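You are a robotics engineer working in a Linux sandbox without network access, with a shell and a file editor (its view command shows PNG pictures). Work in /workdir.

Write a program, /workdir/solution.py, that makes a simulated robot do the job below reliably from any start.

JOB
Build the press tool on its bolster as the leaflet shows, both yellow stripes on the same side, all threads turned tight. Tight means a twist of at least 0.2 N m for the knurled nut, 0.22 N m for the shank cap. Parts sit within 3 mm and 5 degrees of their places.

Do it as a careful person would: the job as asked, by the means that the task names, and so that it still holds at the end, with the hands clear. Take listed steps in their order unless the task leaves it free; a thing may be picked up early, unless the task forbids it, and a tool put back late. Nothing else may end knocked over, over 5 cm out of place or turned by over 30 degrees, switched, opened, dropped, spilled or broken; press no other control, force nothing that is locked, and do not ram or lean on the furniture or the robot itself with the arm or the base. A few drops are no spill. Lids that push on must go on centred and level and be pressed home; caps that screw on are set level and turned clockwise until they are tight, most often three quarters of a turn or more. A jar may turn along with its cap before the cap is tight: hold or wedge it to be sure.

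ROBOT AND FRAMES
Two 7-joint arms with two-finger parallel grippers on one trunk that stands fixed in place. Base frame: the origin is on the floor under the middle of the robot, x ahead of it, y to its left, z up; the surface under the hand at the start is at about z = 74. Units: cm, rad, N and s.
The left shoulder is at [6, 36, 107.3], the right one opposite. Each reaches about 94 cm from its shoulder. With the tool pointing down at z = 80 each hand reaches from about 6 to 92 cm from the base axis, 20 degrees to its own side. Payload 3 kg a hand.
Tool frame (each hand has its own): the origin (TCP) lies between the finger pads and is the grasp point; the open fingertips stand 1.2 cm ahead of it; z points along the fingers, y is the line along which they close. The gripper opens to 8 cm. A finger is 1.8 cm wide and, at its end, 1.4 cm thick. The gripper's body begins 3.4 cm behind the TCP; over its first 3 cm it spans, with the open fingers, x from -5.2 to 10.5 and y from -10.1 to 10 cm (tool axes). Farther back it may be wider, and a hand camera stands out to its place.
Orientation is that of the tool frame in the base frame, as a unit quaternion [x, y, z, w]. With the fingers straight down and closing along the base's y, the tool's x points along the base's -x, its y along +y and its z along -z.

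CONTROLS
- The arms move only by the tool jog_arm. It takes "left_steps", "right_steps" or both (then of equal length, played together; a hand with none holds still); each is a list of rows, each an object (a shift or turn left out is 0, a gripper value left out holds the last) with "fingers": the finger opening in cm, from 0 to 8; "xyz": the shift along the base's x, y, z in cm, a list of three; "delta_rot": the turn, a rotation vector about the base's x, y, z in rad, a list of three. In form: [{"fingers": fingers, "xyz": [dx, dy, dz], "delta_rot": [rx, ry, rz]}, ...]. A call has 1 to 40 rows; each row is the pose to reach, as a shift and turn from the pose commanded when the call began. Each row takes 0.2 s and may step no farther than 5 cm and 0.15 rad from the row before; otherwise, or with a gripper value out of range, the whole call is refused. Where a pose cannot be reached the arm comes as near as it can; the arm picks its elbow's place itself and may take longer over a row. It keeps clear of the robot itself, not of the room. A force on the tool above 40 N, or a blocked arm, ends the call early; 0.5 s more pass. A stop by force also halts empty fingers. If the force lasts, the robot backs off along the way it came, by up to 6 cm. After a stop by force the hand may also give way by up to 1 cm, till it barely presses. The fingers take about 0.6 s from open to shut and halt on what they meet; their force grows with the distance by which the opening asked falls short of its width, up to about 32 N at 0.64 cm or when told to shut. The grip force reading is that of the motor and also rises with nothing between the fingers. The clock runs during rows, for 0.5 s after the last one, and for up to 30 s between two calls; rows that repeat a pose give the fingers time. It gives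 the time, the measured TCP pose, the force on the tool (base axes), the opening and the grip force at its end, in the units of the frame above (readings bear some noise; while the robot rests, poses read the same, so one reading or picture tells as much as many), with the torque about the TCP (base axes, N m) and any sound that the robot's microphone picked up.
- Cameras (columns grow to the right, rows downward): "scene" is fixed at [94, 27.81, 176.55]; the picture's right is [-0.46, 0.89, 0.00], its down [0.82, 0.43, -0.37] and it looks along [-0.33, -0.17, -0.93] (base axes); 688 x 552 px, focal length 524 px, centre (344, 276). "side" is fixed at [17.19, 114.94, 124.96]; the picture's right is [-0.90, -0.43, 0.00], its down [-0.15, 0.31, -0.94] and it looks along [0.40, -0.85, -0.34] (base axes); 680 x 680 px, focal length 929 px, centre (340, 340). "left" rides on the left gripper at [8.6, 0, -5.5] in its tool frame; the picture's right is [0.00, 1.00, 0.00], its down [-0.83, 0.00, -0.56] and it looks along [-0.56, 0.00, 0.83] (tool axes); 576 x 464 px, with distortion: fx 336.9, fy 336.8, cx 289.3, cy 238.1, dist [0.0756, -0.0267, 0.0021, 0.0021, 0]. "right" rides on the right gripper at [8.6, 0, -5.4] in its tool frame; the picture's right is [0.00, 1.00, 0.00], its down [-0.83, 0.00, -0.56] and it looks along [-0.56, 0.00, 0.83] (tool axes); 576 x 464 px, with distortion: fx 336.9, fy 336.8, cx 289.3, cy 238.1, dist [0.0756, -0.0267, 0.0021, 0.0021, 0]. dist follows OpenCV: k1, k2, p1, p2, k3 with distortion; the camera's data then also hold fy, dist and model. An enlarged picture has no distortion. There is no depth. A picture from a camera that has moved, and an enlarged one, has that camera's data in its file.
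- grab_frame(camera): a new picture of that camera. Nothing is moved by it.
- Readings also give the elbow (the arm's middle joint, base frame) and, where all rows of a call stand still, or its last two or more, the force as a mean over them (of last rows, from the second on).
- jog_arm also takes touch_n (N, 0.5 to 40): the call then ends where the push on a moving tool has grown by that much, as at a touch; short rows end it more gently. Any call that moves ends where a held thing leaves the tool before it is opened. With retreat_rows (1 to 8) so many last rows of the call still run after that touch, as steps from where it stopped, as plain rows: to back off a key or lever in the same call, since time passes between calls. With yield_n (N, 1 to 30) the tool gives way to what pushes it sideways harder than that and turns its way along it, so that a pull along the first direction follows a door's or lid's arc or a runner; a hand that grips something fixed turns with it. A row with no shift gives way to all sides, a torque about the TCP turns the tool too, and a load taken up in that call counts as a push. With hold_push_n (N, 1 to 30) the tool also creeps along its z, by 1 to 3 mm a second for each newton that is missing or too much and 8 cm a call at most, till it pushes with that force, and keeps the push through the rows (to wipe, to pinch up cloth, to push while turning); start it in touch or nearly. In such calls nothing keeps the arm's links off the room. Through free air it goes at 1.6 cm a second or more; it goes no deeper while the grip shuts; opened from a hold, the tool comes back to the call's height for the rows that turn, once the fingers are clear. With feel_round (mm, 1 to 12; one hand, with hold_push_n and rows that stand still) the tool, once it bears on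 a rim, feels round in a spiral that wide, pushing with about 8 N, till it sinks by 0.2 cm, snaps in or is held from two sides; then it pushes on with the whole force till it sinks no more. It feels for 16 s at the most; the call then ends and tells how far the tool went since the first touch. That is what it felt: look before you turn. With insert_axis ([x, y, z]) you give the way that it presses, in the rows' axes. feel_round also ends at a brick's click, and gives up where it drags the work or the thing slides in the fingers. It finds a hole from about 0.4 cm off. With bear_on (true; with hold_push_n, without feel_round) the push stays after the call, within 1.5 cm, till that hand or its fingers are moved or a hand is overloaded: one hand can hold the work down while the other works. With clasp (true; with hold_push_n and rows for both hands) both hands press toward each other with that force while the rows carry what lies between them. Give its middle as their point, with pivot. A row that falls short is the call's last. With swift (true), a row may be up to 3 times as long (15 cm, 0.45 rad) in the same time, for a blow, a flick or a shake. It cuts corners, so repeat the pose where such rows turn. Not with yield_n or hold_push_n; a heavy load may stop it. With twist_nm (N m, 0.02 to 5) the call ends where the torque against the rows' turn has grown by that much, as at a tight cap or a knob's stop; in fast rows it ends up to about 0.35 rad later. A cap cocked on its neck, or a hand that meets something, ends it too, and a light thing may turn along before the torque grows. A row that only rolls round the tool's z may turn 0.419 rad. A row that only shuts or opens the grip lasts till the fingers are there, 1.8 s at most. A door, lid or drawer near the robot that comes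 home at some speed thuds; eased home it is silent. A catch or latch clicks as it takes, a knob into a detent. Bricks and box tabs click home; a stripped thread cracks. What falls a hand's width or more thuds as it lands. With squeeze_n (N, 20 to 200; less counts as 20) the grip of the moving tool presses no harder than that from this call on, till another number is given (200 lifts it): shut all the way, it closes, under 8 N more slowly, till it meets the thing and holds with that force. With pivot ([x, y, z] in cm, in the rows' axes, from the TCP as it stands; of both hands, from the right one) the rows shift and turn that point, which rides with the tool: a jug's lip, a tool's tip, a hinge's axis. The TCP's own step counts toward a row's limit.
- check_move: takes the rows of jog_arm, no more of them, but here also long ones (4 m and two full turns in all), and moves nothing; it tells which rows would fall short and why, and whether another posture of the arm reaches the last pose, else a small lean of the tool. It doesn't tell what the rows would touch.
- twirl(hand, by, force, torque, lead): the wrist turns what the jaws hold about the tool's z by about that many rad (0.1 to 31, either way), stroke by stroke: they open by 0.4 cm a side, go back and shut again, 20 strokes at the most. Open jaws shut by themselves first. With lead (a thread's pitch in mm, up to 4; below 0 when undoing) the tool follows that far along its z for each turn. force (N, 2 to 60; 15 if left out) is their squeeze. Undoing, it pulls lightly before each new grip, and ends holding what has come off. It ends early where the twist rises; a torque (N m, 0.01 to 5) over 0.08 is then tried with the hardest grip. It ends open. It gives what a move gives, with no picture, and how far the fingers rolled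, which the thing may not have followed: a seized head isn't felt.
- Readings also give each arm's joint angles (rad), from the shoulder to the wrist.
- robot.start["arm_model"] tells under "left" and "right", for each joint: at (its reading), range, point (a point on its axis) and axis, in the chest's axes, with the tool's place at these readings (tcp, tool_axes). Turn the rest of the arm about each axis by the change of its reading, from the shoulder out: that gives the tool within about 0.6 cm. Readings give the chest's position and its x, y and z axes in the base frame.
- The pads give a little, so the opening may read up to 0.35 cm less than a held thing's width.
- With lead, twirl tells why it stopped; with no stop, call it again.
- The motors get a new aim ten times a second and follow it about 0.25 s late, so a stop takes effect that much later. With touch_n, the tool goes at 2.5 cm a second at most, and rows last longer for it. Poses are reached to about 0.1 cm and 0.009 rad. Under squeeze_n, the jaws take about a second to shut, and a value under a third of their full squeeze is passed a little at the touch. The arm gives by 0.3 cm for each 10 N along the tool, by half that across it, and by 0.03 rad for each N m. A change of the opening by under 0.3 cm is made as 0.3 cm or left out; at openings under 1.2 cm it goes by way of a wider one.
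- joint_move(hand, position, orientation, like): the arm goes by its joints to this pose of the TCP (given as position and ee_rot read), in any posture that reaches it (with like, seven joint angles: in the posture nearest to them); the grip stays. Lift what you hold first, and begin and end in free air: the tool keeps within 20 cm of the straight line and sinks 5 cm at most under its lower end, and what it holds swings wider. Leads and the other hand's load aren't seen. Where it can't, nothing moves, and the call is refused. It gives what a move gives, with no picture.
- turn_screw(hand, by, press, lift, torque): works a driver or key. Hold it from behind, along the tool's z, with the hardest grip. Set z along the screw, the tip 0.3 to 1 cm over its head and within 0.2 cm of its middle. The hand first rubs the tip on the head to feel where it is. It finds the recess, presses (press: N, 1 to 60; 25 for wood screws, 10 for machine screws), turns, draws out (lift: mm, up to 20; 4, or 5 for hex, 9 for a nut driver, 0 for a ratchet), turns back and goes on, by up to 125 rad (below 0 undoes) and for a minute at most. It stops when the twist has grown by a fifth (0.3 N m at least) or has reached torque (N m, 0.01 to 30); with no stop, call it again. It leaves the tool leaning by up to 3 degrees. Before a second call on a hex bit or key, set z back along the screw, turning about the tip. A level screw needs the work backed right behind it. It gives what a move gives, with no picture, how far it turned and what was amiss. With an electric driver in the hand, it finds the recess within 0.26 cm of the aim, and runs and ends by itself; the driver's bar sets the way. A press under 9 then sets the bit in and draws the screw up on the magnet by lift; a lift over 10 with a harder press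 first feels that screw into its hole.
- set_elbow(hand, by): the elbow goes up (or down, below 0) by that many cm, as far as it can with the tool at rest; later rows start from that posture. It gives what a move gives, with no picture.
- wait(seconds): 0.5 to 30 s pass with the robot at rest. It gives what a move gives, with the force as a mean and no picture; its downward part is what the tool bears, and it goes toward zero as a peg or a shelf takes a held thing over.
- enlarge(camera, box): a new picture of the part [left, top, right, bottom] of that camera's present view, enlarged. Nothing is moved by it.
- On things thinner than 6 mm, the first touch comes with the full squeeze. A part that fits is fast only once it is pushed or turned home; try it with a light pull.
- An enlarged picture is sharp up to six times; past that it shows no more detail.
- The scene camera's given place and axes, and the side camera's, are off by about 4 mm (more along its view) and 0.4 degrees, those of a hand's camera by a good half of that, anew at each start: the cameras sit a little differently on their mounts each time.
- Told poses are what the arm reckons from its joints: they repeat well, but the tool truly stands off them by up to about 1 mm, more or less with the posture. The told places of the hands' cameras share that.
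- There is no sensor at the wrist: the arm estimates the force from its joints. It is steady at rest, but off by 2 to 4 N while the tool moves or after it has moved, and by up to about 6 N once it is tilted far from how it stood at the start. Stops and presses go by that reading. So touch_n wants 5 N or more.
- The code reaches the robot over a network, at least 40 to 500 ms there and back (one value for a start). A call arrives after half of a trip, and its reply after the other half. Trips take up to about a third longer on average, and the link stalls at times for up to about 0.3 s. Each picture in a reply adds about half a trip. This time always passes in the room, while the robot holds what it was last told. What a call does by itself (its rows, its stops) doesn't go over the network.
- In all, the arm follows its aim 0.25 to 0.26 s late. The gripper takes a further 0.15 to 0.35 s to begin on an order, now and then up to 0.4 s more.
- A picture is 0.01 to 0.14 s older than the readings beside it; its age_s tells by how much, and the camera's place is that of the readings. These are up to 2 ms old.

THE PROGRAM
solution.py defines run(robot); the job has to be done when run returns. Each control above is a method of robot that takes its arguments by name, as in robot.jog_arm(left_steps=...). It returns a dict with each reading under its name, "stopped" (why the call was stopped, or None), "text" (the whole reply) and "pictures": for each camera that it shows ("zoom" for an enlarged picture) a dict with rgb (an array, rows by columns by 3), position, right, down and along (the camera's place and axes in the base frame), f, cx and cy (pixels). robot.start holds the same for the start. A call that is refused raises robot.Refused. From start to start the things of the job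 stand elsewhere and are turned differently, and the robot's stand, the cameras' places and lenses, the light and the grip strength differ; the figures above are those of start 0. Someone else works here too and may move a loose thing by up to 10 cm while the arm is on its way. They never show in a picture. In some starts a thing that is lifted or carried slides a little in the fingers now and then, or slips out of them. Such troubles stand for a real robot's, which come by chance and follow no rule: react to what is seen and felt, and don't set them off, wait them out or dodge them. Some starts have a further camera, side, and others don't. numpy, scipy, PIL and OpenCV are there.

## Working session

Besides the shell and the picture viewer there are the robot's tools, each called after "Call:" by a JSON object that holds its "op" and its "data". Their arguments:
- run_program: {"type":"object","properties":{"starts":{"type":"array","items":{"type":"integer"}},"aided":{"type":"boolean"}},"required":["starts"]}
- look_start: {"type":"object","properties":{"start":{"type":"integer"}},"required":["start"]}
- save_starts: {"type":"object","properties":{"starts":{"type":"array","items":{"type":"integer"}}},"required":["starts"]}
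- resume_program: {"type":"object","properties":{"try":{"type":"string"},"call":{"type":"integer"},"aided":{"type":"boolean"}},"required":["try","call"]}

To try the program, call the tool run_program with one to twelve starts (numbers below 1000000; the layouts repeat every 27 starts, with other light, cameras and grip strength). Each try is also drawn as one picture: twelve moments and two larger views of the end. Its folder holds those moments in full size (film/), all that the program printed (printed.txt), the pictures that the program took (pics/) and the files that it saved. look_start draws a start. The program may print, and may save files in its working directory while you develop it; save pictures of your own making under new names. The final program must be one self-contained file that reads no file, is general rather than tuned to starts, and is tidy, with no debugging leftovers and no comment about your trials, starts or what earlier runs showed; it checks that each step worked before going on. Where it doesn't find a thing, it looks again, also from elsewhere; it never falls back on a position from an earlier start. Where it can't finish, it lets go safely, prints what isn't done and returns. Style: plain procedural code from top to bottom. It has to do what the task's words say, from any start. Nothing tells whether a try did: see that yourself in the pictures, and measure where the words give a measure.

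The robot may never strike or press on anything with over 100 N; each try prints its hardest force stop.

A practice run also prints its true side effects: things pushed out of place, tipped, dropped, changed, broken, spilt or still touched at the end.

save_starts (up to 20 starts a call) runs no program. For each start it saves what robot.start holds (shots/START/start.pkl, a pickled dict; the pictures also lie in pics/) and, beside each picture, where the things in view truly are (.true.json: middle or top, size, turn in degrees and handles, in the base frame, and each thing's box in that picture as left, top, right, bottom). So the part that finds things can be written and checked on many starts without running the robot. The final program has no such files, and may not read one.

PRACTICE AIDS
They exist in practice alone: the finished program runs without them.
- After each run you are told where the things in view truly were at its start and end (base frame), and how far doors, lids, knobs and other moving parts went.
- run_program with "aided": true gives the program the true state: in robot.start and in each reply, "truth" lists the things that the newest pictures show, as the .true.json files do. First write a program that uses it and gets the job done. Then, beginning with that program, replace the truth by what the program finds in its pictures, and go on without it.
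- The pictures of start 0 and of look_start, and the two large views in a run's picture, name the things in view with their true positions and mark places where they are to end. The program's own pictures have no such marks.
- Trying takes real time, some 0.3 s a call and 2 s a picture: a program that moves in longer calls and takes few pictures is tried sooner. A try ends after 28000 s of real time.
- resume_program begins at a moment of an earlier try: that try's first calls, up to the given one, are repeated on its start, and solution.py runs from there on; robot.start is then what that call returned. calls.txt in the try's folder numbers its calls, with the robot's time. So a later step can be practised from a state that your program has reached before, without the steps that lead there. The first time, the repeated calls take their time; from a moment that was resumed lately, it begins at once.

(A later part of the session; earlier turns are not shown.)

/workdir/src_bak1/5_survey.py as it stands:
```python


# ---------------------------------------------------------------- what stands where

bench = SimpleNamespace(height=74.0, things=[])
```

```bash
cd /workdir && wc -l src/*.py && cat build.py && cat src/1_shapes.py
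```

```text
  210 src/1_shapes.py
  167 src/2_fit.py
  118 src/3_arm.py
   46 src/4_look.py
  151 src/5_survey.py
  185 src/6_plan.py
  348 src/7_handle.py
  116 src/8_job.py
 1341 total
import glob,sys,re
src=''.join(open(f).read() for f in sorted(glob.glob('/workdir/src/[0-9]*.py')))
dbg=open('/workdir/dbg.py').read()
i=src.rindex('\n\n# ------',0,src.index('def turn('))
open('/workdir/lib.py','w').write(src+'\n\n'+dbg)
if len(sys.argv)>1:
    if sys.argv[1]=='final': out=''.join(l for l in src.splitlines(True) if not l.rstrip().endswith('#D'))
    else: out=src+'\n\n'+dbg+''.join('\n\n'+open(f).read() for f in sys.argv[1:] if f!='debug')
    open('/workdir/solution.py','w').write(out)
"""Builds the press tool on its bolster, step by step as the leaflet shows.

Lengths are in cm and angles in rad. A pose is a 4 x 4 matrix in the robot's base frame; the
frame of a part has its origin in the middle of the part's underside.
"""
from contextlib import suppress
from itertools import combinations
from types import SimpleNamespace

import cv2
import numpy as np
from numpy.linalg import inv, norm
from scipy.spatial.transform import Rotation


# ---------------------------------------------------------------- poses

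def turn(vector):
    return Rotation.from_rotvec(vector).as_matrix()


def frame(position=(0, 0, 0), rotation=None):
    pose = np.eye(4)
    pose[:3, 3] = position
    if rotation is not None:
        pose[:3, :3] = rotation
    return pose


def level(x, y, z, yaw=0.0):
    return frame((x, y, z), turn((0, 0, yaw)))


def nudge(change):
    return frame(change[:3], turn(change[3:]))


def shifted(pose, shift):
    return frame(shift) @ pose


def raised(pose, height):
    return shifted(pose, (0, 0, height))


def carry(pose, points):
    return np.asarray(points, float) @ pose[:3, :3].T + pose[:3, 3]


def turn_between(a, b):
    """The rotation vector, in base axes, that takes pose a to pose b."""
    return Rotation.from_matrix(b[:3, :3] @ a[:3, :3].T).as_rotvec()


def yaw_of(pose):
    return np.arctan2(pose[1, 0], pose[0, 0])


def wrap(angle):
    return (angle + np.pi) % (2 * np.pi) - np.pi


def grid(*axes):
    return np.stack(np.meshgrid(*axes, indexing="ij"), -1).reshape(-1, len(axes))


def span(half, step):
    count = int(round(half / step))
    return np.arange(-count, count + 1) * step


# ---------------------------------------------------------------- the parts

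def rod(radius, foot, top, chamfer, x=0.0, y=0.0):
    return "rod", x, y, radius, radius, radius, foot, top, chamfer


def bore(radius, foot, top, chamfer, x=0.0, y=0.0):
    return "bore", x, y, radius, radius, radius, foot, top, chamfer


def slab(length, width, corner, foot, top, chamfer, x=0.0, y=0.0):
    return "slab", x, y, length / 2, width / 2, corner, foot, top, chamfer


SIDES = (-1, 1)
PILLAR_X, PIN_X, STUD_Y, DOWEL_Y, THICK_Y, THIN_Y = 6.8, 2.7, 0.6, -1.6, 0.9, -1.2


def pin_bores(top, chamfer, xs=(-PIN_X, PIN_X)):
    return [bore(radius, 0, top, chamfer, x, y) for x in xs for radius, y in ((0.435, STUD_Y), (0.515, DOWEL_Y))]


def punch_bores(thick, thin, top, chamfer):
    return [bore(thick, 0, top, chamfer, 0, THICK_Y), bore(thin, 0, top, chamfer, 0, THIN_Y)]


SHAPES = {
    "bolster": [slab(18, 9, 0.8, 0, 2.4, 0.08)] + punch_bores(0.78, 0.38, 2.4, 0.1) + [
        piece for s in SIDES for piece in (
            rod(1.5, 2.3, 3.8, 0.1, s * PILLAR_X), bore(0.795, 0.8, 3.8, 0.155, s * PILLAR_X),
            rod(0.4, 2.275, 7.0, 0.125, s * PIN_X, STUD_Y), bore(0.5, 0.8, 2.4, 0.1, s * PIN_X, DOWEL_Y))],
    "rack": [slab(24, 5.5, 0.3, 0, 2.8, 0.08)],
    "leaflet": [slab(29.7, 42, 0.01, -0.3, 0, 0)],
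    "dowel": [rod(0.5, 0, 4.6, 0.15)],
    "die plate": [slab(7.6, 5.6, 0.3, 0, 1.4, 0.06)] + pin_bores(1.4, 0.09) + punch_bores(1.12, 0.72, 1.4, 0.06),
    "large button": [rod(1.1, 0, 1.4, 0.1), bore(0.71, 0, 1.4, 0.03)],
    "small button": [rod(0.7, 0, 1.4, 0.1), bore(0.31, 0, 1.4, 0.03)],
    "guide": [slab(2.2, 5.6, 0.3, 0, 0.8, 0.06)] + pin_bores(0.8, 0.11, xs=(0,)),
    "stripper": [slab(7.6, 5.6, 0.3, 0, 1.0, 0.06)] + pin_bores(1.0, 0.13) + punch_bores(0.74, 0.34, 1.0, 0.13),
    "nut": [rod(0.95, 0, 0.5, 0.02), rod(1.235, 0.32, 1.6, 0.09), bore(0.43, 0, 1.6, 0.065)],
    "pillar": [rod(0.8, 0, 11.4, 0.25)],
    "spring": [rod(1.4, 0, 5.0, 0.12), bore(0.845, 0, 5.0, 0.12)],
    "punch plate": [slab(17.2, 5.2, 1.0, 0, 1.6, 0.1), rod(2.2, 1.44, 2.8, 0.16)] + punch_bores(0.71, 0.31, 2.8, 0.13)
    + [bore(0.82, 0, 1.6, 0.0, s * PILLAR_X) for s in SIDES],
    "thick punch": [rod(0.7, 0, 6.9, 0.08), rod(0.95, 6.76, 7.8, 0.05)],
    "thin punch": [rod(0.3, 0, 6.9, 0.08), rod(0.6, 6.76, 7.8, 0.05)],
    "cap": [rod(2.7, 0, 2.6, 0.12), rod(1.25, 2.45, 5.4, 0.15)],
}
ROUND = {kind for kind, shape in SHAPES.items() if shape[0][0] == "rod"}
HEIGHT = {kind: max(piece[7] for piece in shape) for kind, shape in SHAPES.items()}
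RADIUS = {kind: max(piece[3] if kind in ROUND else np.hypot(piece[3], piece[4]) for piece in shape)
          for kind, shape in SHAPES.items()}


def shape_at(kind, at):
    return [(form, x + at[0], y + at[1], half_x, half_y, corner, foot + at[2], top + at[2], chamfer)
            for form, x, y, half_x, half_y, corner, foot, top, chamfer in SHAPES[kind]]


def build_on(kind, at):
    """Makes a part that sits at this place on the bolster a piece of the bolster's shape."""
    SHAPES["bolster"] += shape_at(kind, at)
    HEIGHT["bolster"] = max(HEIGHT["bolster"], at[2] + HEIGHT[kind])


def outside_outline(piece, points):
    """How far the points lie outside the piece's outline as seen from above (below 0: inside)."""
    _, x, y, half_x, half_y, corner = piece[:6]
    dx = np.abs(points[..., 0] - x) - half_x + corner
    dy = np.abs(points[..., 1] - y) - half_y + corner
    return np.hypot(np.maximum(dx, 0), np.maximum(dy, 0)) + np.minimum(np.maximum(dx, dy), 0) - corner


def depth_inside(shape, points):
    """How far the points lie inside the shape (below 0: outside)."""
    solid = np.full(points.shape[:-1], np.inf)
    hollow = solid.copy()
    for piece in shape:
        foot, top, chamfer = piece[6:]
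        side = outside_outline(piece, points)
        end = np.maximum(foot - points[..., 2], points[..., 2] - top)
        if piece[0] == "bore":
            hollow = np.minimum(hollow, np.maximum(side - np.clip(end + chamfer, 0, chamfer), end - 0.1))
        else:
            solid = np.minimum(solid, np.maximum(np.maximum(side, end), (side + end + chamfer) * 0.707))
    return -np.maximum(solid, -hollow)


def lines(segments, spacing):
    """Points along straight segments, and the segments' directions there."""
    points, directions = [], []
    for a, b in np.asarray(segments, float):
        count = max(3, int(norm(b - a) / spacing))
        points.append(np.linspace(a, b, count))
        directions.append(np.tile((b - a) / norm(b - a), (count, 1)))
    return np.vstack(points), np.vstack(directions)


def rim(piece, grow, z):
    """Points and directions of the edge that runs round a piece at the height z."""
    kind, x, y, half_x, half_y, corner = piece[:6]
    if kind == "slab":
        a, b = half_x - corner, half_y - corner
        segments = [[(x - a, y + s * (half_y + grow), z), (x + a, y + s * (half_y + grow), z)] for s in SIDES]
        segments += [[(x + s * (half_x + grow), y - b, z), (x + s * (half_x + grow), y + b, z)] for s in SIDES]
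        return lines(segments, 0.25 + half_x / 40)
    angle = np.linspace(0, 2 * np.pi, int(20 + 14 * half_x), endpoint=False)
    cos, sin, zero = np.cos(angle), np.sin(angle), np.zeros(len(angle))
    return np.c_[x + (half_x + grow) * cos, y + (half_x + grow) * sin, zero + z], np.c_[-sin, cos, zero]


def edges_of(shape, eye):
    """All edges of a shape, with the outlines that its rods show toward the eye."""
    found = []
    for piece in shape:
        kind, x, y, radius, _, _, foot, top, chamfer = piece
        if kind == "bore":
            levels = {(chamfer, top), (0, top - chamfer)}
        else:
            levels = {(-chamfer, top), (0, top - chamfer), (0, foot + chamfer)}
        found += [rim(piece, grow, z) for grow, z in sorted(levels)]
        if kind == "rod":
            facing = np.arctan2(eye[1] - y, eye[0] - x)
            spread = np.arccos(min(1.0, radius / (np.hypot(eye[0] - x, eye[1] - y) + 1e-9)))
            flanks = [(x + radius * np.cos(facing + s * spread), y + radius * np.sin(facing + s * spread))
                      for s in SIDES]
            found.append(lines([[(*at, foot + chamfer + 0.1), (*at, top - chamfer - 0.1)] for at in flanks], 0.2))
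    return np.vstack([part[0] for part in found]), np.vstack([part[1] for part in found])


# The leaflet's steps: each part, and its place in the bolster's frame.
STEPS = (
    [("dowel", (s * PIN_X, DOWEL_Y, 0.8)) for s in SIDES]
    + [("die plate", (0, 0, 2.4)), ("large button", (0, THICK_Y, 2.4)), ("small button", (0, THIN_Y, 2.4))]
    + [("guide", (s * PIN_X, 0, 3.8)) for s in SIDES] + [("stripper", (0, 0, 4.6))]
    + [("nut", (s * PIN_X, STUD_Y, 5.7)) for s in SIDES]
    + [("pillar", (s * PILLAR_X, 0, 0.8)) for s in SIDES] + [("spring", (s * PILLAR_X, 0, 3.8)) for s in SIDES]
    + [("punch plate", (0, 0, 8.8)), ("thick punch", (0, THICK_Y, 4.8)), ("thin punch", (0, THIN_Y, 4.8))]
    + [("cap", (0, 0, 10.5))])
```

```bash
cd /workdir && cat src/2_fit.py src/3_arm.py
```

```text
# ---------------------------------------------------------------- fitting shapes to pictures

RAY_STEPS = np.r_[0.04, 0.08, 0.14, 0.22, np.arange(0.35, 4, 0.2), np.arange(4, 14, 0.35)]


def as_view(picture, correction=np.eye(4)):
    """An enlarged picture with its camera's corrected pose."""
    axes = Rotation.from_matrix(np.c_[picture["right"], picture["down"], picture["along"]]).as_matrix()
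    rgb = np.asarray(picture["rgb"])
    return SimpleNamespace(
        rgb=rgb, camera=frame(picture["position"], axes) @ correction, f=picture["f"],
        centre=np.array([picture["cx"] - 0.5, picture["cy"] - 0.5]), size=np.array(rgb.shape[1::-1]),
        tones=cv2.GaussianBlur(20 * np.sqrt(rgb.astype(np.float32) + 8), (0, 0), 0.8))


def project(view, points):
    local = (points - view.camera[:3, 3]) @ view.camera[:3, :3]
    return local[..., :2] / np.maximum(local[..., 2:], 0.1) * view.f + view.centre


def in_picture(view, pixels, border=4):
    return ((pixels > border) & (pixels < view.size - 1 - border)).all(-1)


def pixels_per_cm(view, point):
    return view.f / norm(point - view.camera[:3, 3])


def sample(image, pixels):
    pixels = pixels.astype(np.float32)
    return cv2.remap(image, pixels[..., 0], pixels[..., 1], cv2.INTER_LINEAR, borderMode=cv2.BORDER_REPLICATE)


def hidden(shape, points, eye):
    """Which points the shape hides from the eye, all given in the shape's frame."""
    rays = (eye - points) / norm(eye - points, axis=1, keepdims=True)
    marched = points[:, None] + rays[:, None] * RAY_STEPS[:, None]
    low = np.min([(p[1] - p[3], p[2] - p[4], p[6]) for p in shape], 0)
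    high = np.max([(p[1] + p[3], p[2] + p[4], p[7]) for p in shape], 0)
    near = ((marched > low) & (marched < high)).all(-1)
    blocked = np.zeros(near.shape, bool)
    blocked[near] = depth_inside(shape, marched[near]) > 0.008
    return blocked.any(1)


def visible_edges(shape, pose, view, others=()):
    """The shape's edges (in its own frame) that nothing hides. others holds (shape, pose) pairs."""
    points, directions = edges_of(shape, carry(inv(pose), view.camera[:3, 3]))
    for other, other_pose in [(shape, pose), *others]:
        into = inv(other_pose)
        seen = ~hidden(other, carry(into @ pose, points), carry(into, view.camera[:3, 3]))
        points, directions = points[seen], directions[seen]
    return points, directions


def project_edges(view, pose, edges):
    """The pixels of edge points, and the edges' normals in the picture."""
    pixels = project(view, carry(pose, edges[0]))
    along = project(view, carry(pose, edges[0] + 0.01 * edges[1])) - pixels
    along /= norm(along, axis=1, keepdims=True) + 1e-12
    return pixels, along[:, ::-1] * (1, -1)


def strength_of(gradient):
    return np.clip((gradient - 1.5) / (gradient + 3), 0, 1)


def snap(view, pixels, normals, reach):
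    """For each point, the offset along its normal to a clear edge nearby, and that edge's strength."""
    steps = np.arange(-int(reach) - 3, int(reach) + 4)
    across = pixels[:, None] + normals[:, None] * steps[:, None]
    along = normals[:, None, ::-1] * (1, -1)
    profile = sum(sample(view.tones, across + along * t) for t in range(-2, 3)) / 5
    gradient = norm(profile[:, 2:] - profile[:, :-2], axis=2) / 2
    before, here, after = gradient[:, :-2], gradient[:, 1:-1], gradient[:, 2:]
    peak = (here >= before) & (here > after)
    offset = steps[2:-2] + peak * 0.5 * (before - after) / np.minimum(before - 2 * here + after, -1e-6)
    strength = peak * strength_of(here) * in_picture(view, pixels)[:, None]
    best = np.arange(len(pixels)), (strength * np.exp(-0.5 * (offset / (0.6 * reach)) ** 2)).argmax(1)
    return offset[best], strength[best]


def settle(sights, pose, axes, slack, first_reach=0.15):
    """Draws a pose onto the pictures' edges. sights holds (view, edges) pairs; slack tells how far
    the pose may be off along and about the given axes. Gives the pose and how well the edges bear it out."""
    sights = [(view, edges) for view, edges in sights if len(edges[0])]
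    change, seen, borne = np.zeros(6), 0, 0.0
    local, stiffness = inv(axes) @ pose, np.diag(1 / np.square(slack))
    for reach in first_reach * np.array([1, 1, 0.6, 0.6, 0.35, 0.35, 0.2, 0.2, 0.2]):
        pose = axes @ nudge(change) @ local
        hessian, pull, seen, borne = stiffness.copy(), -stiffness @ change, 0, 0.0
        probes = [axes @ nudge(change + 1e-5 * unit) @ local for unit in np.eye(6)]
        for view, edges in sights:
            pixels, normals = project_edges(view, pose, edges)
            reach_px = max(2.0, reach * pixels_per_cm(view, pose[:3, 3]))
            offset, strength = snap(view, pixels, normals, reach_px)
            weight = 0.4 * strength / (1 + (offset / (0.5 * reach_px)) ** 2) / (1 + (reach_px / 6) ** 2)
            slope = np.stack([((project(view, carry(probe, edges[0])) - pixels) * normals).sum(1) / 1e-5
                              for probe in probes], 1)
            hessian += slope.T @ (slope * weight[:, None])
            pull += slope.T @ (weight * offset)
            seen += in_picture(view, pixels).sum()
            borne += (np.minimum(2 * strength, 1) * np.exp(-0.5 * (offset / max(1.2, 0.5 * reach_px)) ** 2)).sum()
        change = change + np.linalg.solve(hessian, pull)
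    return axes @ nudge(change) @ local, borne / max(seen, 25)


def edge_maps(view, blur):
    """For each of eight directions, how clearly the picture shows an edge across it within blur pixels."""
    dx, dy = cv2.Sobel(view.tones, cv2.CV_32F, 1, 0) / 8, cv2.Sobel(view.tones, cv2.CV_32F, 0, 1) / 8
    a = cv2.blur((dx * dx - dy * dy).sum(2), (3, 3))
    b = cv2.blur((2 * dx * dy).sum(2), (3, 3))
    size = 2 * int(np.ceil(blur)) + 1
    disc = cv2.getStructuringElement(cv2.MORPH_ELLIPSE, (size, size))
    maps = []
    for angle in np.arange(8) * np.pi / 4:
        aligned = np.float32(np.cos(angle)) * a + np.float32(np.sin(angle)) * b
        across = np.maximum(aligned - 0.6 * np.hypot(a, b), 0) / 0.4
        maps.append(cv2.blur(cv2.dilate(strength_of(np.sqrt(across)), disc), (size, size)))
    return np.pad(np.array(maps), ((0, 0), (1, 1), (1, 1)), constant_values=0.1)


def score_shifts(view, maps, pose, edges, shifts):
    """How well the picture's edge maps bear out the edges, for each shift of the pose."""
    if len(edges[0]) == 0:
        return np.zeros(len(shifts))
    keep = np.linspace(0, len(edges[0]) - 1, min(len(edges[0]), 240)).astype(int)
    _, normals = project_edges(view, pose, (edges[0][keep], edges[1][keep]))
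    sector = np.rint(np.arctan2(normals[:, 1], normals[:, 0]) / np.pi * 8).astype(int) % 8
    pixels = project(view, carry(pose, edges[0][keep]) + shifts[:, None])
    pixels = np.clip(np.rint(pixels).astype(int) + 1, 0, view.size + 1)
    return maps[sector, pixels[..., 1], pixels[..., 0]].mean(1)


def search(view, tries, shifts, step):
    """Tries each (pose, edges) pair at each shift, and gives the poses with their scores, best first."""
    maps = edge_maps(view, 0.5 * step * pixels_per_cm(view, tries[0][0][:3, 3]))
    results = []
    for pose, edges in tries:
        scores = score_shifts(view, maps, pose, edges, shifts)
        results.append((scores.max(), shifted(pose, shifts[scores.argmax()])))
    return sorted(results, key=lambda result: -result[0])


def fit_standing(kind, pose, views, doubt, yaw_doubt, others=(), z_slack=0.1):
    """Finds an upright part within doubt of the pose and within yaw_doubt of its yaw."""
    shape = SHAPES[kind]
    yaw_doubt = 0 if kind in ROUND else yaw_doubt
    step = max(0.06, doubt / 16, yaw_doubt * RADIUS[kind] / 30)
    tries = [pose @ level(0, 0, 0, yaw) for yaw in span(yaw_doubt, 1.5 * step / RADIUS[kind])]
    if yaw_doubt < 0.3:
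        edges = visible_edges(shape, pose, views[0], others)
        tries = [(turned, edges) for turned in tries]
    else:
        tries = [(turned, visible_edges(shape, turned, views[0], others)) for turned in tries]
    results = search(views[0], tries, grid(span(doubt, step), span(doubt, step), [0]), step)
    seeds = [results[0][1]] + [found for _, found in results if abs(wrap(yaw_of(found) - yaw_of(results[0][1]))) > 1][:1]
    slack = np.array([1, 1, z_slack, 0.003, 0.003, 1e-5 if kind in ROUND else 0.1])
    fits = []
    for found in seeds:
        for reach in (2 * step, 0.1):
            sights = [(view, visible_edges(shape, found, view, others)) for view in views]
            found, support = settle(sights, found, frame(found[:3, 3]), slack, reach)
        fits.append((found, support))
    return max(fits, key=lambda fit: fit[1])


# ---------------------------------------------------------------- the arms

HANDS = ("left", "right")
SIDE_OF = {"left": 1, "right": -1}
POINT_DOWN = np.diag([-1.0, 1.0, -1.0])
ROLL_MIDDLE = 0.785

rig = SimpleNamespace(robot=None, readings=None, shoulder={}, mount={}, correction={}, lens={}, load=None)


class Trouble(Exception):
    """A step did not work."""


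def check(condition, trouble):
    if not condition:
        raise Trouble(trouble)


def order(control, **arguments):
    reply = getattr(rig.robot, control)(**arguments)
    _CALLS[0] += 1  #D
    if "left_position" in reply:
        rig.readings = reply
    return reply


def reading(hand, name):
    return np.array(rig.readings[f"{hand}_{name}"])


def tool_pose(hand):
    return frame(reading(hand, "position"), Rotation.from_quat(reading(hand, "ee_rot")).as_matrix())


def camera_pose(picture):
    axes = np.c_[picture["right"], picture["down"], picture["along"]]
    return frame(picture["position"], Rotation.from_matrix(axes).as_matrix())


def set_up(robot):
    rig.robot, rig.readings = robot, robot.start
    for hand in HANDS:
        rig.shoulder[hand] = np.add(robot.start["chest position"], robot.start["arm_model"][hand]["point"][0])
        rig.lens[hand] = robot.start["pictures"][hand]
        rig.mount[hand] = inv(tool_pose(hand)) @ camera_pose(rig.lens[hand])
        rig.correction[hand] = np.eye(4)
    rig.lens["scene"] = robot.start["pictures"]["scene"]
    rig.correction["scene"] = np.eye(4)


def hand_pose(position, yaw, tilt=0.0):
    """A tool pose. The camera is on the side opposite to the yaw; tilt swings the fingers away from it."""
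    return frame(position, turn((0, 0, yaw)) @ turn((0, -tilt, 0)) @ POINT_DOWN)


def bearing(hand, position):
    """The direction in which a place lies from the hand's shoulder."""
    return np.arctan2(position[1] - rig.shoulder[hand][1], position[0] - rig.shoulder[hand][0])


def lean_and_yaw(hand, pose):
    """Splits the tool's orientation into a lean and a yaw, counted the way the wrist can roll."""
    axis = np.cross((0, 0, -1), pose[:3, 2])
    lean = axis / (norm(axis) + 1e-12) * np.arctan2(norm(axis), -pose[2, 2])
    middle = bearing(hand, pose[:3, 3]) - SIDE_OF[hand] * ROLL_MIDDLE
    return lean, middle + wrap(yaw_of(turn(-lean) @ pose[:3, :3] @ POINT_DOWN) - middle)


def path_between(hand, start, goal, stride):
    (lean_a, yaw_a), (lean_b, yaw_b) = lean_and_yaw(hand, start), lean_and_yaw(hand, goal)
    swing = np.hypot(norm(lean_b - lean_a), yaw_b - yaw_a)
    count = int(max(1, np.ceil(norm(goal[:3, 3] - start[:3, 3]) / stride), np.ceil(swing / 0.13)))
    return [frame(start[:3, 3] + share * (goal[:3, 3] - start[:3, 3]),
                  turn(lean_a + share * (lean_b - lean_a)) @ turn((0, 0, yaw_a + share * (yaw_b - yaw_a))) @ POINT_DOWN)
            for share in np.arange(1, count + 1) / count]


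def move(hand, *goals, stride=4.0, fingers=None, **options):
    """Takes the tool through the goals in straight lines. Gives why it was stopped, or None."""
    path = [tool_pose(hand)]
    for goal in goals:
        path += path_between(hand, path[-1], goal, stride)
    start = path.pop(0)
    while path:
        rows = []
        while path and len(rows) < 40 and norm(turn_between(start, path[0])) < 2.9:
            pose = path.pop(0)
            rows.append({"xyz": (pose[:3, 3] - start[:3, 3]).tolist(), "delta_rot": turn_between(start, pose).tolist()})
        if fingers is not None:
            rows[0]["fingers"] = float(fingers)
        stopped = jog(hand, rows, **options)
        if stopped or miss(hand, pose) > 1.5:
            return stopped or "the arm fell short"
        start = tool_pose(hand)
    return None


def go(hand, *goals, **options):
    """A move that must not be stopped."""
    stopped = move(hand, *goals, **options)
    check(not stopped, stopped)


def miss(hand, goal):
    """How far the tool is from the goal; a rad counts as 10 cm."""
    pose = tool_pose(hand)
    return max(norm(goal[:3, 3] - pose[:3, 3]), 10 * norm(turn_between(pose, goal)))


def jog(hand, rows, **options):
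    return order("jog_arm", **{f"{hand}_steps": rows}, **options)["stopped"]


def set_fingers(hand, opening):
    jog(hand, [{"fingers": float(opening)}])
```

```bash
cd /workdir && cat src/4_look.py src/5_survey.py
```

```text
# ---------------------------------------------------------------- looking

FINGER_EDGES = np.array([
    [[0.889, 0.940, -0.500], [0.882, 0.943, 0.850]], [[0.887, 1.435, -0.499], [0.886, 1.422, 0.851]],
    [[0.758, 0.101, 1.054], [0.773, 1.251, 1.068]], [[-0.866, 0.080, -0.544], [-0.873, 0.680, -0.557]],
    [[0.750, 0.800, -0.594], [-0.750, 0.798, -0.597]], [[-0.895, 0.849, -0.692], [-0.990, 1.388, -1.606]],
    [[0.920, 1.606, -0.691], [0.985, 2.282, -1.810]]])


def look(camera, point, radius):
    """An enlarged view of what lies within the radius of the point."""
    lens = rig.lens[camera]
    pose = camera_pose(lens) if camera == "scene" else tool_pose(camera) @ rig.mount[camera]
    local = carry(inv(pose @ rig.correction[camera]), point)
    size = np.array(lens["rgb"].shape[1::-1])
    matrix = np.array([[lens["f"], 0, lens["cx"]], [0, lens.get("fy", lens["f"]), lens["cy"]], [0, 0, 1]])
    middle = cv2.projectPoints(local[None], np.zeros(3), np.zeros(3), matrix, lens.get("dist", np.zeros(5)))[0].ravel()
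    half = size * np.clip(lens["f"] * radius / max(local[2], 1) / size[1], 1 / 12, 1 / 2)
    middle = np.clip(middle, half, size - half)
    picture = order("enlarge", camera=camera, box=np.rint(np.r_[middle - half, middle + half]).astype(int).tolist())
    view = as_view(picture["pictures"]["zoom"], rig.correction[camera])
    if camera != "scene":
        view.tool = view.camera @ inv(rig.mount[camera] @ rig.correction[camera])
    return view


def calibrate(hand):
    """Finds how the hand's camera truly sits, from where it sees the fingers."""
    sights = []
    for opening in (2.5, 8.0):
        set_fingers(hand, opening)
        order("wait", seconds=0.5)
        half = reading(hand, "gripper_width") / 2
        for side in SIDES:
            view = look(hand, carry(tool_pose(hand), (0.3, side * (half + 1), 0)), 2.2)
            sights.append((view, lines((FINGER_EDGES + (0, half, 0)) * (1, side, 1), 0.08)))
    tool = view.tool
    shifts = grid(span(0.96, 0.08), span(0.8, 0.08), span(0.96, 0.08)) @ tool[:3, :3].T
    scores = sum(score_shifts(view, edge_maps(view, 6), tool, edges, shifts) for view, edges in sights)
    fingers = shifted(tool, shifts[scores.argmax()])
    for reach in (0.08, 0.04):
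        fingers, support = settle(sights, fingers, fingers @ inv(tool) @ view.camera, [1, 1, 1, 0.004, 0.004, 0.004], reach)
    rig.correction[hand] = inv(rig.mount[hand]) @ inv(fingers) @ view.camera
    return support


# ---------------------------------------------------------------- finding the things on the bench

BENCH_FROM, BENCH_TO, BENCH_EDGE = np.array([38.0, -78.0]), np.array([110.0, 78.0]), 44.0
LEAFLET_LEAN = frame(rotation=turn((0, -np.pi / 3, 0))) @ frame((29.7 / 2, 0, 0))
RACK_SLOTS = {"pillar": (-10, -5.5), "dowel": (-1.2, 2.4), "thin punch": (6,), "thick punch": (10,)}
RACK_FLOOR = 0.8
LARGEST_FIRST = ("bolster", "punch plate", "rack", "stripper", "die plate", "cap", "spring", "pillar", "thick punch",
                 "guide", "nut", "large button", "dowel", "thin punch", "small button")

# What is known of the bench. mirages are things that the scene camera showed but a hand did not find;
# over tells how far over its place the present step's part stands, once it is on the bolster.
bench = SimpleNamespace(height=74.0, things=[], mirages=[], bolster=None, hand=None, over=np.inf)


def flat_edges(view, z, cell):
    """The view's edges laid onto the level plane at the height z, as the cosine and sine of twice their direction."""
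    lens = np.array([[view.f, 0, view.centre[0]], [0, view.f, view.centre[1]], [0, 0, 1]])
    plane = lens @ view.camera[:3, :3].T @ np.c_[(0.1, 0, 0), (0, 0.1, 0), np.r_[BENCH_FROM, z] - view.camera[:3, 3]]
    size = np.rint((BENCH_TO - BENCH_FROM) / 0.1).astype(int)
    tones, free = (cv2.warpPerspective(image, plane, size, flags=cv2.INTER_LINEAR | cv2.WARP_INVERSE_MAP)
                   for image in (view.tones, view.free))
    dx, dy = cv2.Sobel(tones, cv2.CV_32F, 1, 0) / 8, cv2.Sobel(tones, cv2.CV_32F, 0, 1) / 8
    field = np.dstack([(dx * dx - dy * dy).sum(2), (2 * dx * dy).sum(2)])
    power = norm(field, axis=2) + 1e-6
    field *= (strength_of(np.sqrt(power)) / power * cv2.erode(free, np.ones((5, 5))))[..., None]
    return cv2.resize(field, None, fx=0.1 / cell, fy=0.1 / cell, interpolation=cv2.INTER_AREA)


def rims_from_above(shape):
    """The points and directions of the shape's upper rims, by their height."""
    rims = {}
    for piece in shape:
        points, directions = rim(piece, 0, piece[7])
        open_above = depth_inside(shape, points + (0, 0, 0.15)) < -0.05
        if open_above.any():
            rims.setdefault(piece[7], []).append(np.c_[points, directions][open_above])
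    return {z: np.vstack(found) for z, found in rims.items()}


def likely_poses(view, kind, shape, count):
    """The poses on the table at which the shape's upper rims best match the view's edges."""
    cell, rims = max(0.1, RADIUS[kind] / 45), rims_from_above(shape)
    half = int(RADIUS[kind] / cell) + 3
    fields = {z: flat_edges(view, bench.height + z, cell) for z in rims}
    best, best_yaw = -np.inf, 0.0
    for yaw in [0.0] if kind in ROUND else span(np.pi, 2.5 * cell / RADIUS[kind]):
        scores = 0
        for z, edges in rims.items():
            columns, rows = np.rint(carry(level(0, 0, 0, yaw), edges[:, :3])[:, :2] / cell).astype(int).T + half
            angle = 2 * (np.arctan2(edges[:, 4], edges[:, 3]) + yaw)
            template = np.zeros((2 * half + 1, 2 * half + 1, 2), np.float32)
            np.add.at(template, (rows, columns), -np.c_[np.cos(angle), np.sin(angle)])
            scores = scores + cv2.matchTemplate(fields[z], cv2.GaussianBlur(template, (0, 0), 0.7), cv2.TM_CCORR)
        best, best_yaw = np.maximum(best, scores), np.where(scores > best, yaw, best_yaw)
    best[:, :max(0, int((BENCH_EDGE - BENCH_FROM[0]) / cell) - half)] = -1e9
    poses = []
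    for _ in range(count):
        row, column = np.unravel_index(best.argmax(), best.shape)
        x, y = BENCH_FROM + (np.array([column, row]) + half + 0.5) * cell - 0.05
        poses.append(level(x, y, bench.height, best_yaw[row, column]))
        cv2.circle(best, (int(column), int(row)), half, -1e9, -1)
    return poses


def cover(view, thing):
    """Leaves a known thing out of further searches in the view."""
    for piece in SHAPES[thing.kind]:
        outline = np.vstack([rim(piece, 0.25, z)[0] for z in piece[6:8]])
        cv2.fillConvexPoly(view.free, cv2.convexHull(project(view, carry(thing.pose, outline)).astype(np.int32)), 0)


def note_down(view, kind, pose):
    bench.things.append(SimpleNamespace(kind=kind, pose=pose))
    cover(view, bench.things[-1])


def things_of(kind):
    return [thing for thing in bench.things if thing.kind == kind]


def find_leaflet(view):
    edges = rim(SHAPES["leaflet"][0], 0, 0)
    tries = [(level(92, 0, bench.height, yaw) @ LEAFLET_LEAN, edges) for yaw in span(0.6, 0.03)]
    pose = search(view, tries, grid(span(16, 0.8), span(32, 0.8), [0]), 0.8)[0][1]
    pose, support = settle([(view, edges)], pose, frame(pose[:3, 3]), [1, 1, 0.1, 0.003, 0.003, 0.1], 0.6)
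    log("   leaflet", pose[:3, 3], "%.2f" % support)  #D
    if support > 0.35:
        note_down(view, "leaflet", pose)


def overview(camera):
    """All that the camera sees; the scene is put together from four enlarged pictures."""
    count = 2 if camera == "scene" else 1
    height, width = np.array(rig.lens[camera]["rgb"].shape[:2]) // count
    tiles = [[order("enlarge", camera=camera, box=[int(x), int(y), int(x + width), int(y + height)])["pictures"]["zoom"]
              for x in np.arange(count) * width] for y in np.arange(count) * height]
    rgb = np.vstack([np.hstack([tile["rgb"] for tile in row]) for row in tiles])
    view = as_view({**tiles[0][0], "rgb": rgb}, rig.correction[camera])
    view.free = np.pad(np.ones(view.size[::-1] - 6, np.uint8), 3)
    return view


def look_at(camera, kind, pose, margin):
    return look(camera, carry(pose, (0, 0, HEIGHT[kind] / 2)), min(12, max(RADIUS[kind], 0.4 * HEIGHT[kind])) + margin)


def confirm(camera, kind, pose):
    """Looks closely at a likely pose. Gives the true pose there, either way round, and its support."""
    view = look_at(camera, kind, pose, 1.0)
    others = [(SHAPES[thing.kind], thing.pose) for thing in bench.things if norm(thing.pose[:2, 3] - pose[:2, 3]) < 18]
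    turns = [0] if kind in ROUND or kind == "rack" else [0, np.pi]
    fits = [fit_standing(kind, pose @ level(0, 0, 0, yaw), [view], 0.8, 0.08, others, 1e-4) for yaw in turns]
    log("   confirm", kind, pose[:2, 3].round(1), ["%.2f" % fit[1] for fit in fits])  #D
    pose, support = max(fits, key=lambda fit: fit[1])
    return level(*pose[:3, 3], yaw_of(pose)), support


def find_things(camera, wanted, earlier=()):
    """Looks for the wanted kinds that aren't on the list of things yet: where the earlier things were,
    in the rack, and all over the table."""
    view = overview(camera)
    for thing in bench.things:
        cover(view, thing)
    if not things_of("leaflet"):
        find_leaflet(view)
    for source in ("earlier", "anywhere"):
        for kind in LARGEST_FIRST:
            slots = [rack.pose @ level(x, 0, RACK_FLOOR) for rack in things_of("rack") for x in RACK_SLOTS.get(kind, ())]
            pick_out(camera, view, kind, wanted, slots)
            lacking = wanted.count(kind) - len(things_of(kind))
            if source == "earlier":
                pick_out(camera, view, kind, wanted, [thing.pose for thing in earlier if thing.kind == kind])
            elif lacking > 0:
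                pins = [piece for pin in RACK_SLOTS if pin in wanted and kind == "rack"
                        for x in RACK_SLOTS[pin] for piece in shape_at(pin, (x, 0, RACK_FLOOR))]
                pick_out(camera, view, kind, wanted, likely_poses(view, kind, SHAPES[kind] + pins, lacking + 1))


def pick_out(camera, view, kind, wanted, poses):
    """Puts those of the poses on the list of things at which a wanted part truly stands."""
    if len(things_of(kind)) >= wanted.count(kind):
        return
    poses = [pose for pose in poses if in_picture(view, project(view, pose[:3, 3]))]
    mirages = [thing for thing in bench.mirages if thing.kind == kind and camera == "scene"]
    needed = 0.42 if kind == "rack" else 0.67 if kind in RACK_SLOTS else 0.6
    for pose, support in sorted((confirm(camera, kind, pose) for pose in poses), key=lambda fit: -fit[1]):
        known = any(norm(thing.pose[:2, 3] - pose[:2, 3]) < RADIUS[kind] for thing in things_of(kind) + mirages)
        if support > needed and not known and len(things_of(kind)) < wanted.count(kind):
            note_down(view, kind, pose)
```

```bash
cd /workdir && cat src/6_plan.py
```

```text
# ---------------------------------------------------------------- planning grips

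# For each kind: the TCP's height over the part's foot, and the widths at which the fingers can take it,
# by the turn of the tool against the part.
GRIPS = {
    "dowel": (4.0, {0: 1.0}), "die plate": (1.32, {0: 5.6, np.pi: 5.6}),
    "large button": (1.8, {0: 2.2}), "small button": (1.8, {0: 1.4}),
    "guide": (1.3, {0: 5.6, np.pi: 5.6, np.pi / 2: 2.2, -np.pi / 2: 2.2}),
    "stripper": (1.3, {0: 5.6, np.pi: 5.6}), "nut": (1.5, {0: 2.45}), "pillar": (10.3, {0: 1.6}),
    "spring": (5.3, {0: 2.8}), "punch plate": (1.35, {0: 5.2, np.pi: 5.2}),
    "thick punch": (7.8, {0: 1.9}), "thin punch": (7.8, {0: 1.2}), "cap": (4.6, {0: 2.5}),
}
TILTS = np.radians([0, 6, -6, 12, -12, 18, -18, 23, -23, -27, -31, -36])
YAWS = np.arange(36) * np.pi / 18
TIP, PAD_HALF = 1.2, 0.88
WRIST_BEHIND, WRIST_ASIDE, ARM_LENGTH = 20.7, 8.8, 71.94
PLAY = 0.6


def box_points(xs, ys, zs):
    """Points on the surface of a box."""
    points = grid(*[np.linspace(low, high, int(np.ceil((high - low) / step)) + 1)
                    for (low, high), step in ((xs, 0.6), (ys, 0.6), (zs, 1.5))])
    return points[((points == points.min(0)) | (points == points.max(0))).any(1)]


HAND_POINTS = np.vstack([
    box_points((-1.8, 1.8), (-10.1, 10.1), (-8.5, -3.4)), box_points((-2.9, 2.9), (-10.1, 10.1), (-10, -8.5)),
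    box_points((-5.2, -1.8), (-1.8, 1.8), (-9, -4.5)), box_points((4.5, 7.3), (-1.0, 1.0), (-8.5, -7.0)),
    box_points((7.3, 10.6), (-1.7, 1.7), (-7.7, -4.5))])
FINGER_POINTS = np.vstack([box_points((-0.9, 0.9), (0, 1.45), (-0.6, TIP)), box_points((-1.05, 1.05), (0.8, 2.7), (-3.4, -1.2))])


def wrist_of(hand, pose):
    """Where the middle of the wrist is when the tool has this pose."""
    hub = carry(pose, (0, 0, -WRIST_BEHIND))
    toward = rig.shoulder[hand] - hub
    toward -= pose[:3, 2] * (toward @ pose[:3, 2])
    return hub + WRIST_ASIDE * toward / norm(toward)


def strain(hand, pose):
    """How near the arm is to its limits in this pose; infinite if it is beyond them."""
    spare = ARM_LENGTH - norm(wrist_of(hand, pose) - rig.shoulder[hand])
    roll = abs(lean_and_yaw(hand, pose)[1] - bearing(hand, pose[:3, 3]) + SIDE_OF[hand] * ROLL_MIDDLE)
    if spare < 0.35 or roll > 2.7:
        return np.inf
    return 0.5 * max(0, 2.5 - spare) ** 2 + 4 * max(0, roll - 1.8) ** 2 + 0.03 * roll


def room_for(points, radii, things):
    """The least gap between spheres and the things, taken as solid down to the table."""
    gap = np.inf
    for thing in things:
        local = carry(inv(thing.pose), points)
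        near = (local[:, 2] - radii < HEIGHT[thing.kind] + 2) & (norm(local[:, :2], axis=1) - radii < RADIUS[thing.kind] + 2)
        for piece in SHAPES[thing.kind] if near.any() else ():
            if piece[0] != "bore":
                side, over = outside_outline(piece, local[near]), local[near, 2] - piece[7]
                distance = np.hypot(np.maximum(side, 0), np.maximum(over, 0)) + np.minimum(np.maximum(side, over), 0)
                gap = min(gap, (distance - radii[near]).min())
    return gap


def cost_of(hand, pose, opening, things):
    """How awkward and cramped the tool pose is; infinite if it is out of reach or meets something."""
    cost = strain(hand, pose) + strain(hand, raised(pose, 14)) / 4
    if cost == np.inf:
        return cost
    fingers = carry(pose, np.vstack([(FINGER_POINTS + (0, opening / 2, 0)) * (1, side, 1) for side in SIDES]))
    if room_for(fingers + (0, 0, 0.2), np.zeros(len(fingers)), things) < 0.2:
        return np.inf
    wrist = wrist_of(hand, pose)
    forearm = (rig.shoulder[hand] - wrist) / norm(rig.shoulder[hand] - wrist)
    links = np.vstack([carry(pose, [(0, 0, -z) for z in (14.5, 18, 22)]), wrist + np.outer([0, 5, 10], forearm)])
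    points = np.vstack([fingers + (0, 0, 1.2), carry(pose, HAND_POINTS), links])
    radii = np.r_[np.zeros(len(points) - 6), 5.0, 5.5, 5.5, 6.0, 6.0, 6.0]
    gap = min(room_for(points, radii, things), (points[:, 2] - radii).min() - bench.height)
    return cost + 3 * max(0, 1.2 - gap) ** 2 if gap > 0.2 else np.inf


def grips_of(kind, tilt, rough=False):
    """The ways to hold a part with that tilt: the tool's pose in the part's frame, the width, the angle by which
    the closing fingers turn the part, and a cost. Rough grips, askew or with the fingers wide open, only do for
    setting it down elsewhere."""
    height, widths = GRIPS[kind]
    if height < 2:
        height += TIP * (np.cos(tilt) - 1) + PAD_HALF * abs(np.sin(tilt))
    ways = [(yaw, width, 0, 0) for yaw, width in widths.items()]
    if rough and kind not in ROUND:
        ways += [(yaw, width / np.cos(skew) + 2 * PAD_HALF * np.tan(abs(skew)), skew, 18 * abs(skew))
                 for yaw, width in widths.items() for skew in (-0.44, -0.22, 0.22, 0.44)]
        ways += [(np.pi / 2 * side, 7.6, 0, 3) for side in SIDES if kind in ("die plate", "stripper")]
    return [(hand_pose((0, 0, height), yaw, tilt), width, skew, cost + 12 * abs(tilt)) for yaw, width, skew, cost in ways]


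def best_turn(hand, kind, pose, grip, width, things):
    """The cheapest tool pose for a grip on a part, and its cost. A round part may be met from any side."""
    poses = [pose @ level(0, 0, 0, yaw) @ grip for yaw in (YAWS if kind in ROUND else [0])]
    costs = [cost_of(hand, tool, min(8, width + 2 * PLAY), things) for tool in poses]
    return min(costs), poses[int(np.argmin(costs))]


def plan_carry(kind, start, goal, things, hands=HANDS):
    """The best way for one hand to take a part from the start to the goal, or None."""
    best, rough = None, goal[2, 3] < bench.height + 0.4
    ways = sorted((way for tilt in TILTS for way in grips_of(kind, tilt, rough)), key=lambda way: way[-1])
    for grip, width, skew, cost in ways:
        if best and cost >= best.cost:
            break
        for hand in hands:
            take_cost, take = best_turn(hand, kind, start @ level(0, 0, 0, skew), grip, width, things)
            if take_cost < np.inf:
                put_cost, put = best_turn(hand, kind, goal, grip, width, things)
                total = cost + take_cost + put_cost
                if total < (best.cost if best else np.inf):
                    best = SimpleNamespace(hand=hand, width=width, skew=skew, take=take, put=put, goal=goal, cost=total)
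    return best


def free_spots(kind, things):
    """A few places on the table, well apart, where a part can be set down; the roomiest first."""
    spots = grid(np.arange(54, 75, 2.0), np.arange(-40, 41, 2.0), [bench.height])
    gaps = np.min([outside_outline(piece, carry(inv(thing.pose), spots)) - 0.3 * piece[7]
                   for thing in things for piece in SHAPES[thing.kind]], 0) - RADIUS[kind]
    merit = np.where(gaps > 0.8, np.minimum(gaps, 7) - 0.04 * np.abs(spots[:, 1]), -np.inf)
    chosen = []
    while len(chosen) < 8 and merit.max() > -np.inf:
        chosen.append(spots[merit.argmax()])
        merit[norm(spots - chosen[-1], axis=1) < 7] = -np.inf
    return chosen


def plan_stopover(kind, start, goal, things):
    """A carry to a free place on the table from which the part can go on to the goal, or None."""
    if not any(best_turn(hand, kind, start @ level(0, 0, 0, skew), grip, width, things)[0] < np.inf
               for tilt in TILTS for grip, width, skew, _ in grips_of(kind, tilt, True) for hand in HANDS):
        return None
    options = []
    for rank, spot in enumerate(free_spots(kind, bench.things)):
        for yaw in YAWS[:1] if kind in ROUND else YAWS[::4]:
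            onward = plan_carry(kind, level(*spot, yaw), goal, things)
            there = onward and plan_carry(kind, start, level(*spot, yaw), things)
            if there:
                options.append((there.cost + 2 * onward.cost + 0.5 * rank, there))
        if options and rank >= 2:
            break
    return min(options, key=lambda option: option[0])[1] if options else None


def plan_press(kind, pose, things):
    """The hand and the tool pose at which the shut fingertips bear on the middle of a part's top."""
    options = []
    for tilt in TILTS:
        touch = hand_pose((0, 0, HEIGHT[kind]), 0, tilt) @ frame((-PAD_HALF * np.sign(tilt), 0, -TIP))
        for hand in HANDS:
            for yaw in YAWS:
                tool = pose @ level(0, 0, 0, yaw) @ touch
                options.append((cost_of(hand, tool, 0, things) + 12 * abs(tilt) + (hand != bench.hand), hand, tool))
        cost, hand, tool = min(options, key=lambda option: option[0])
        if cost < 12 * abs(tilt) + 2:
            break
    check(cost < np.inf, f"no hand can press on the {kind}")
    return hand, tool


def plan_strokes(kind, pose, things):
    """The hand, its first pose and the clockwise stroke with which a threaded part is best turned."""
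    options = []
    for tilt in TILTS:
        grip, width = grips_of(kind, tilt)[0][:2]
        for hand in HANDS:
            tools = [pose @ level(0, 0, 0, yaw) @ grip for yaw in YAWS]
            costs = np.array([cost_of(hand, tool, width + 2 * PLAY, things) for tool in tools])
            for count in (17, 13, 10, 7, 5):
                worst = np.max([np.roll(costs, shift) for shift in range(count + 1)], 0)
                cost = worst.min() + 12 * abs(tilt) + 30 / count + (hand != bench.hand)
                options.append((cost, hand, tools[worst.argmin()], count * YAWS[1]))
        cost, hand, tool, stroke = min(options, key=lambda option: option[0])
        if cost < 12 * abs(tilt) + 4:
            break
    check(cost < np.inf, f"no hand can turn the {kind}")
    return hand, tool, stroke
```

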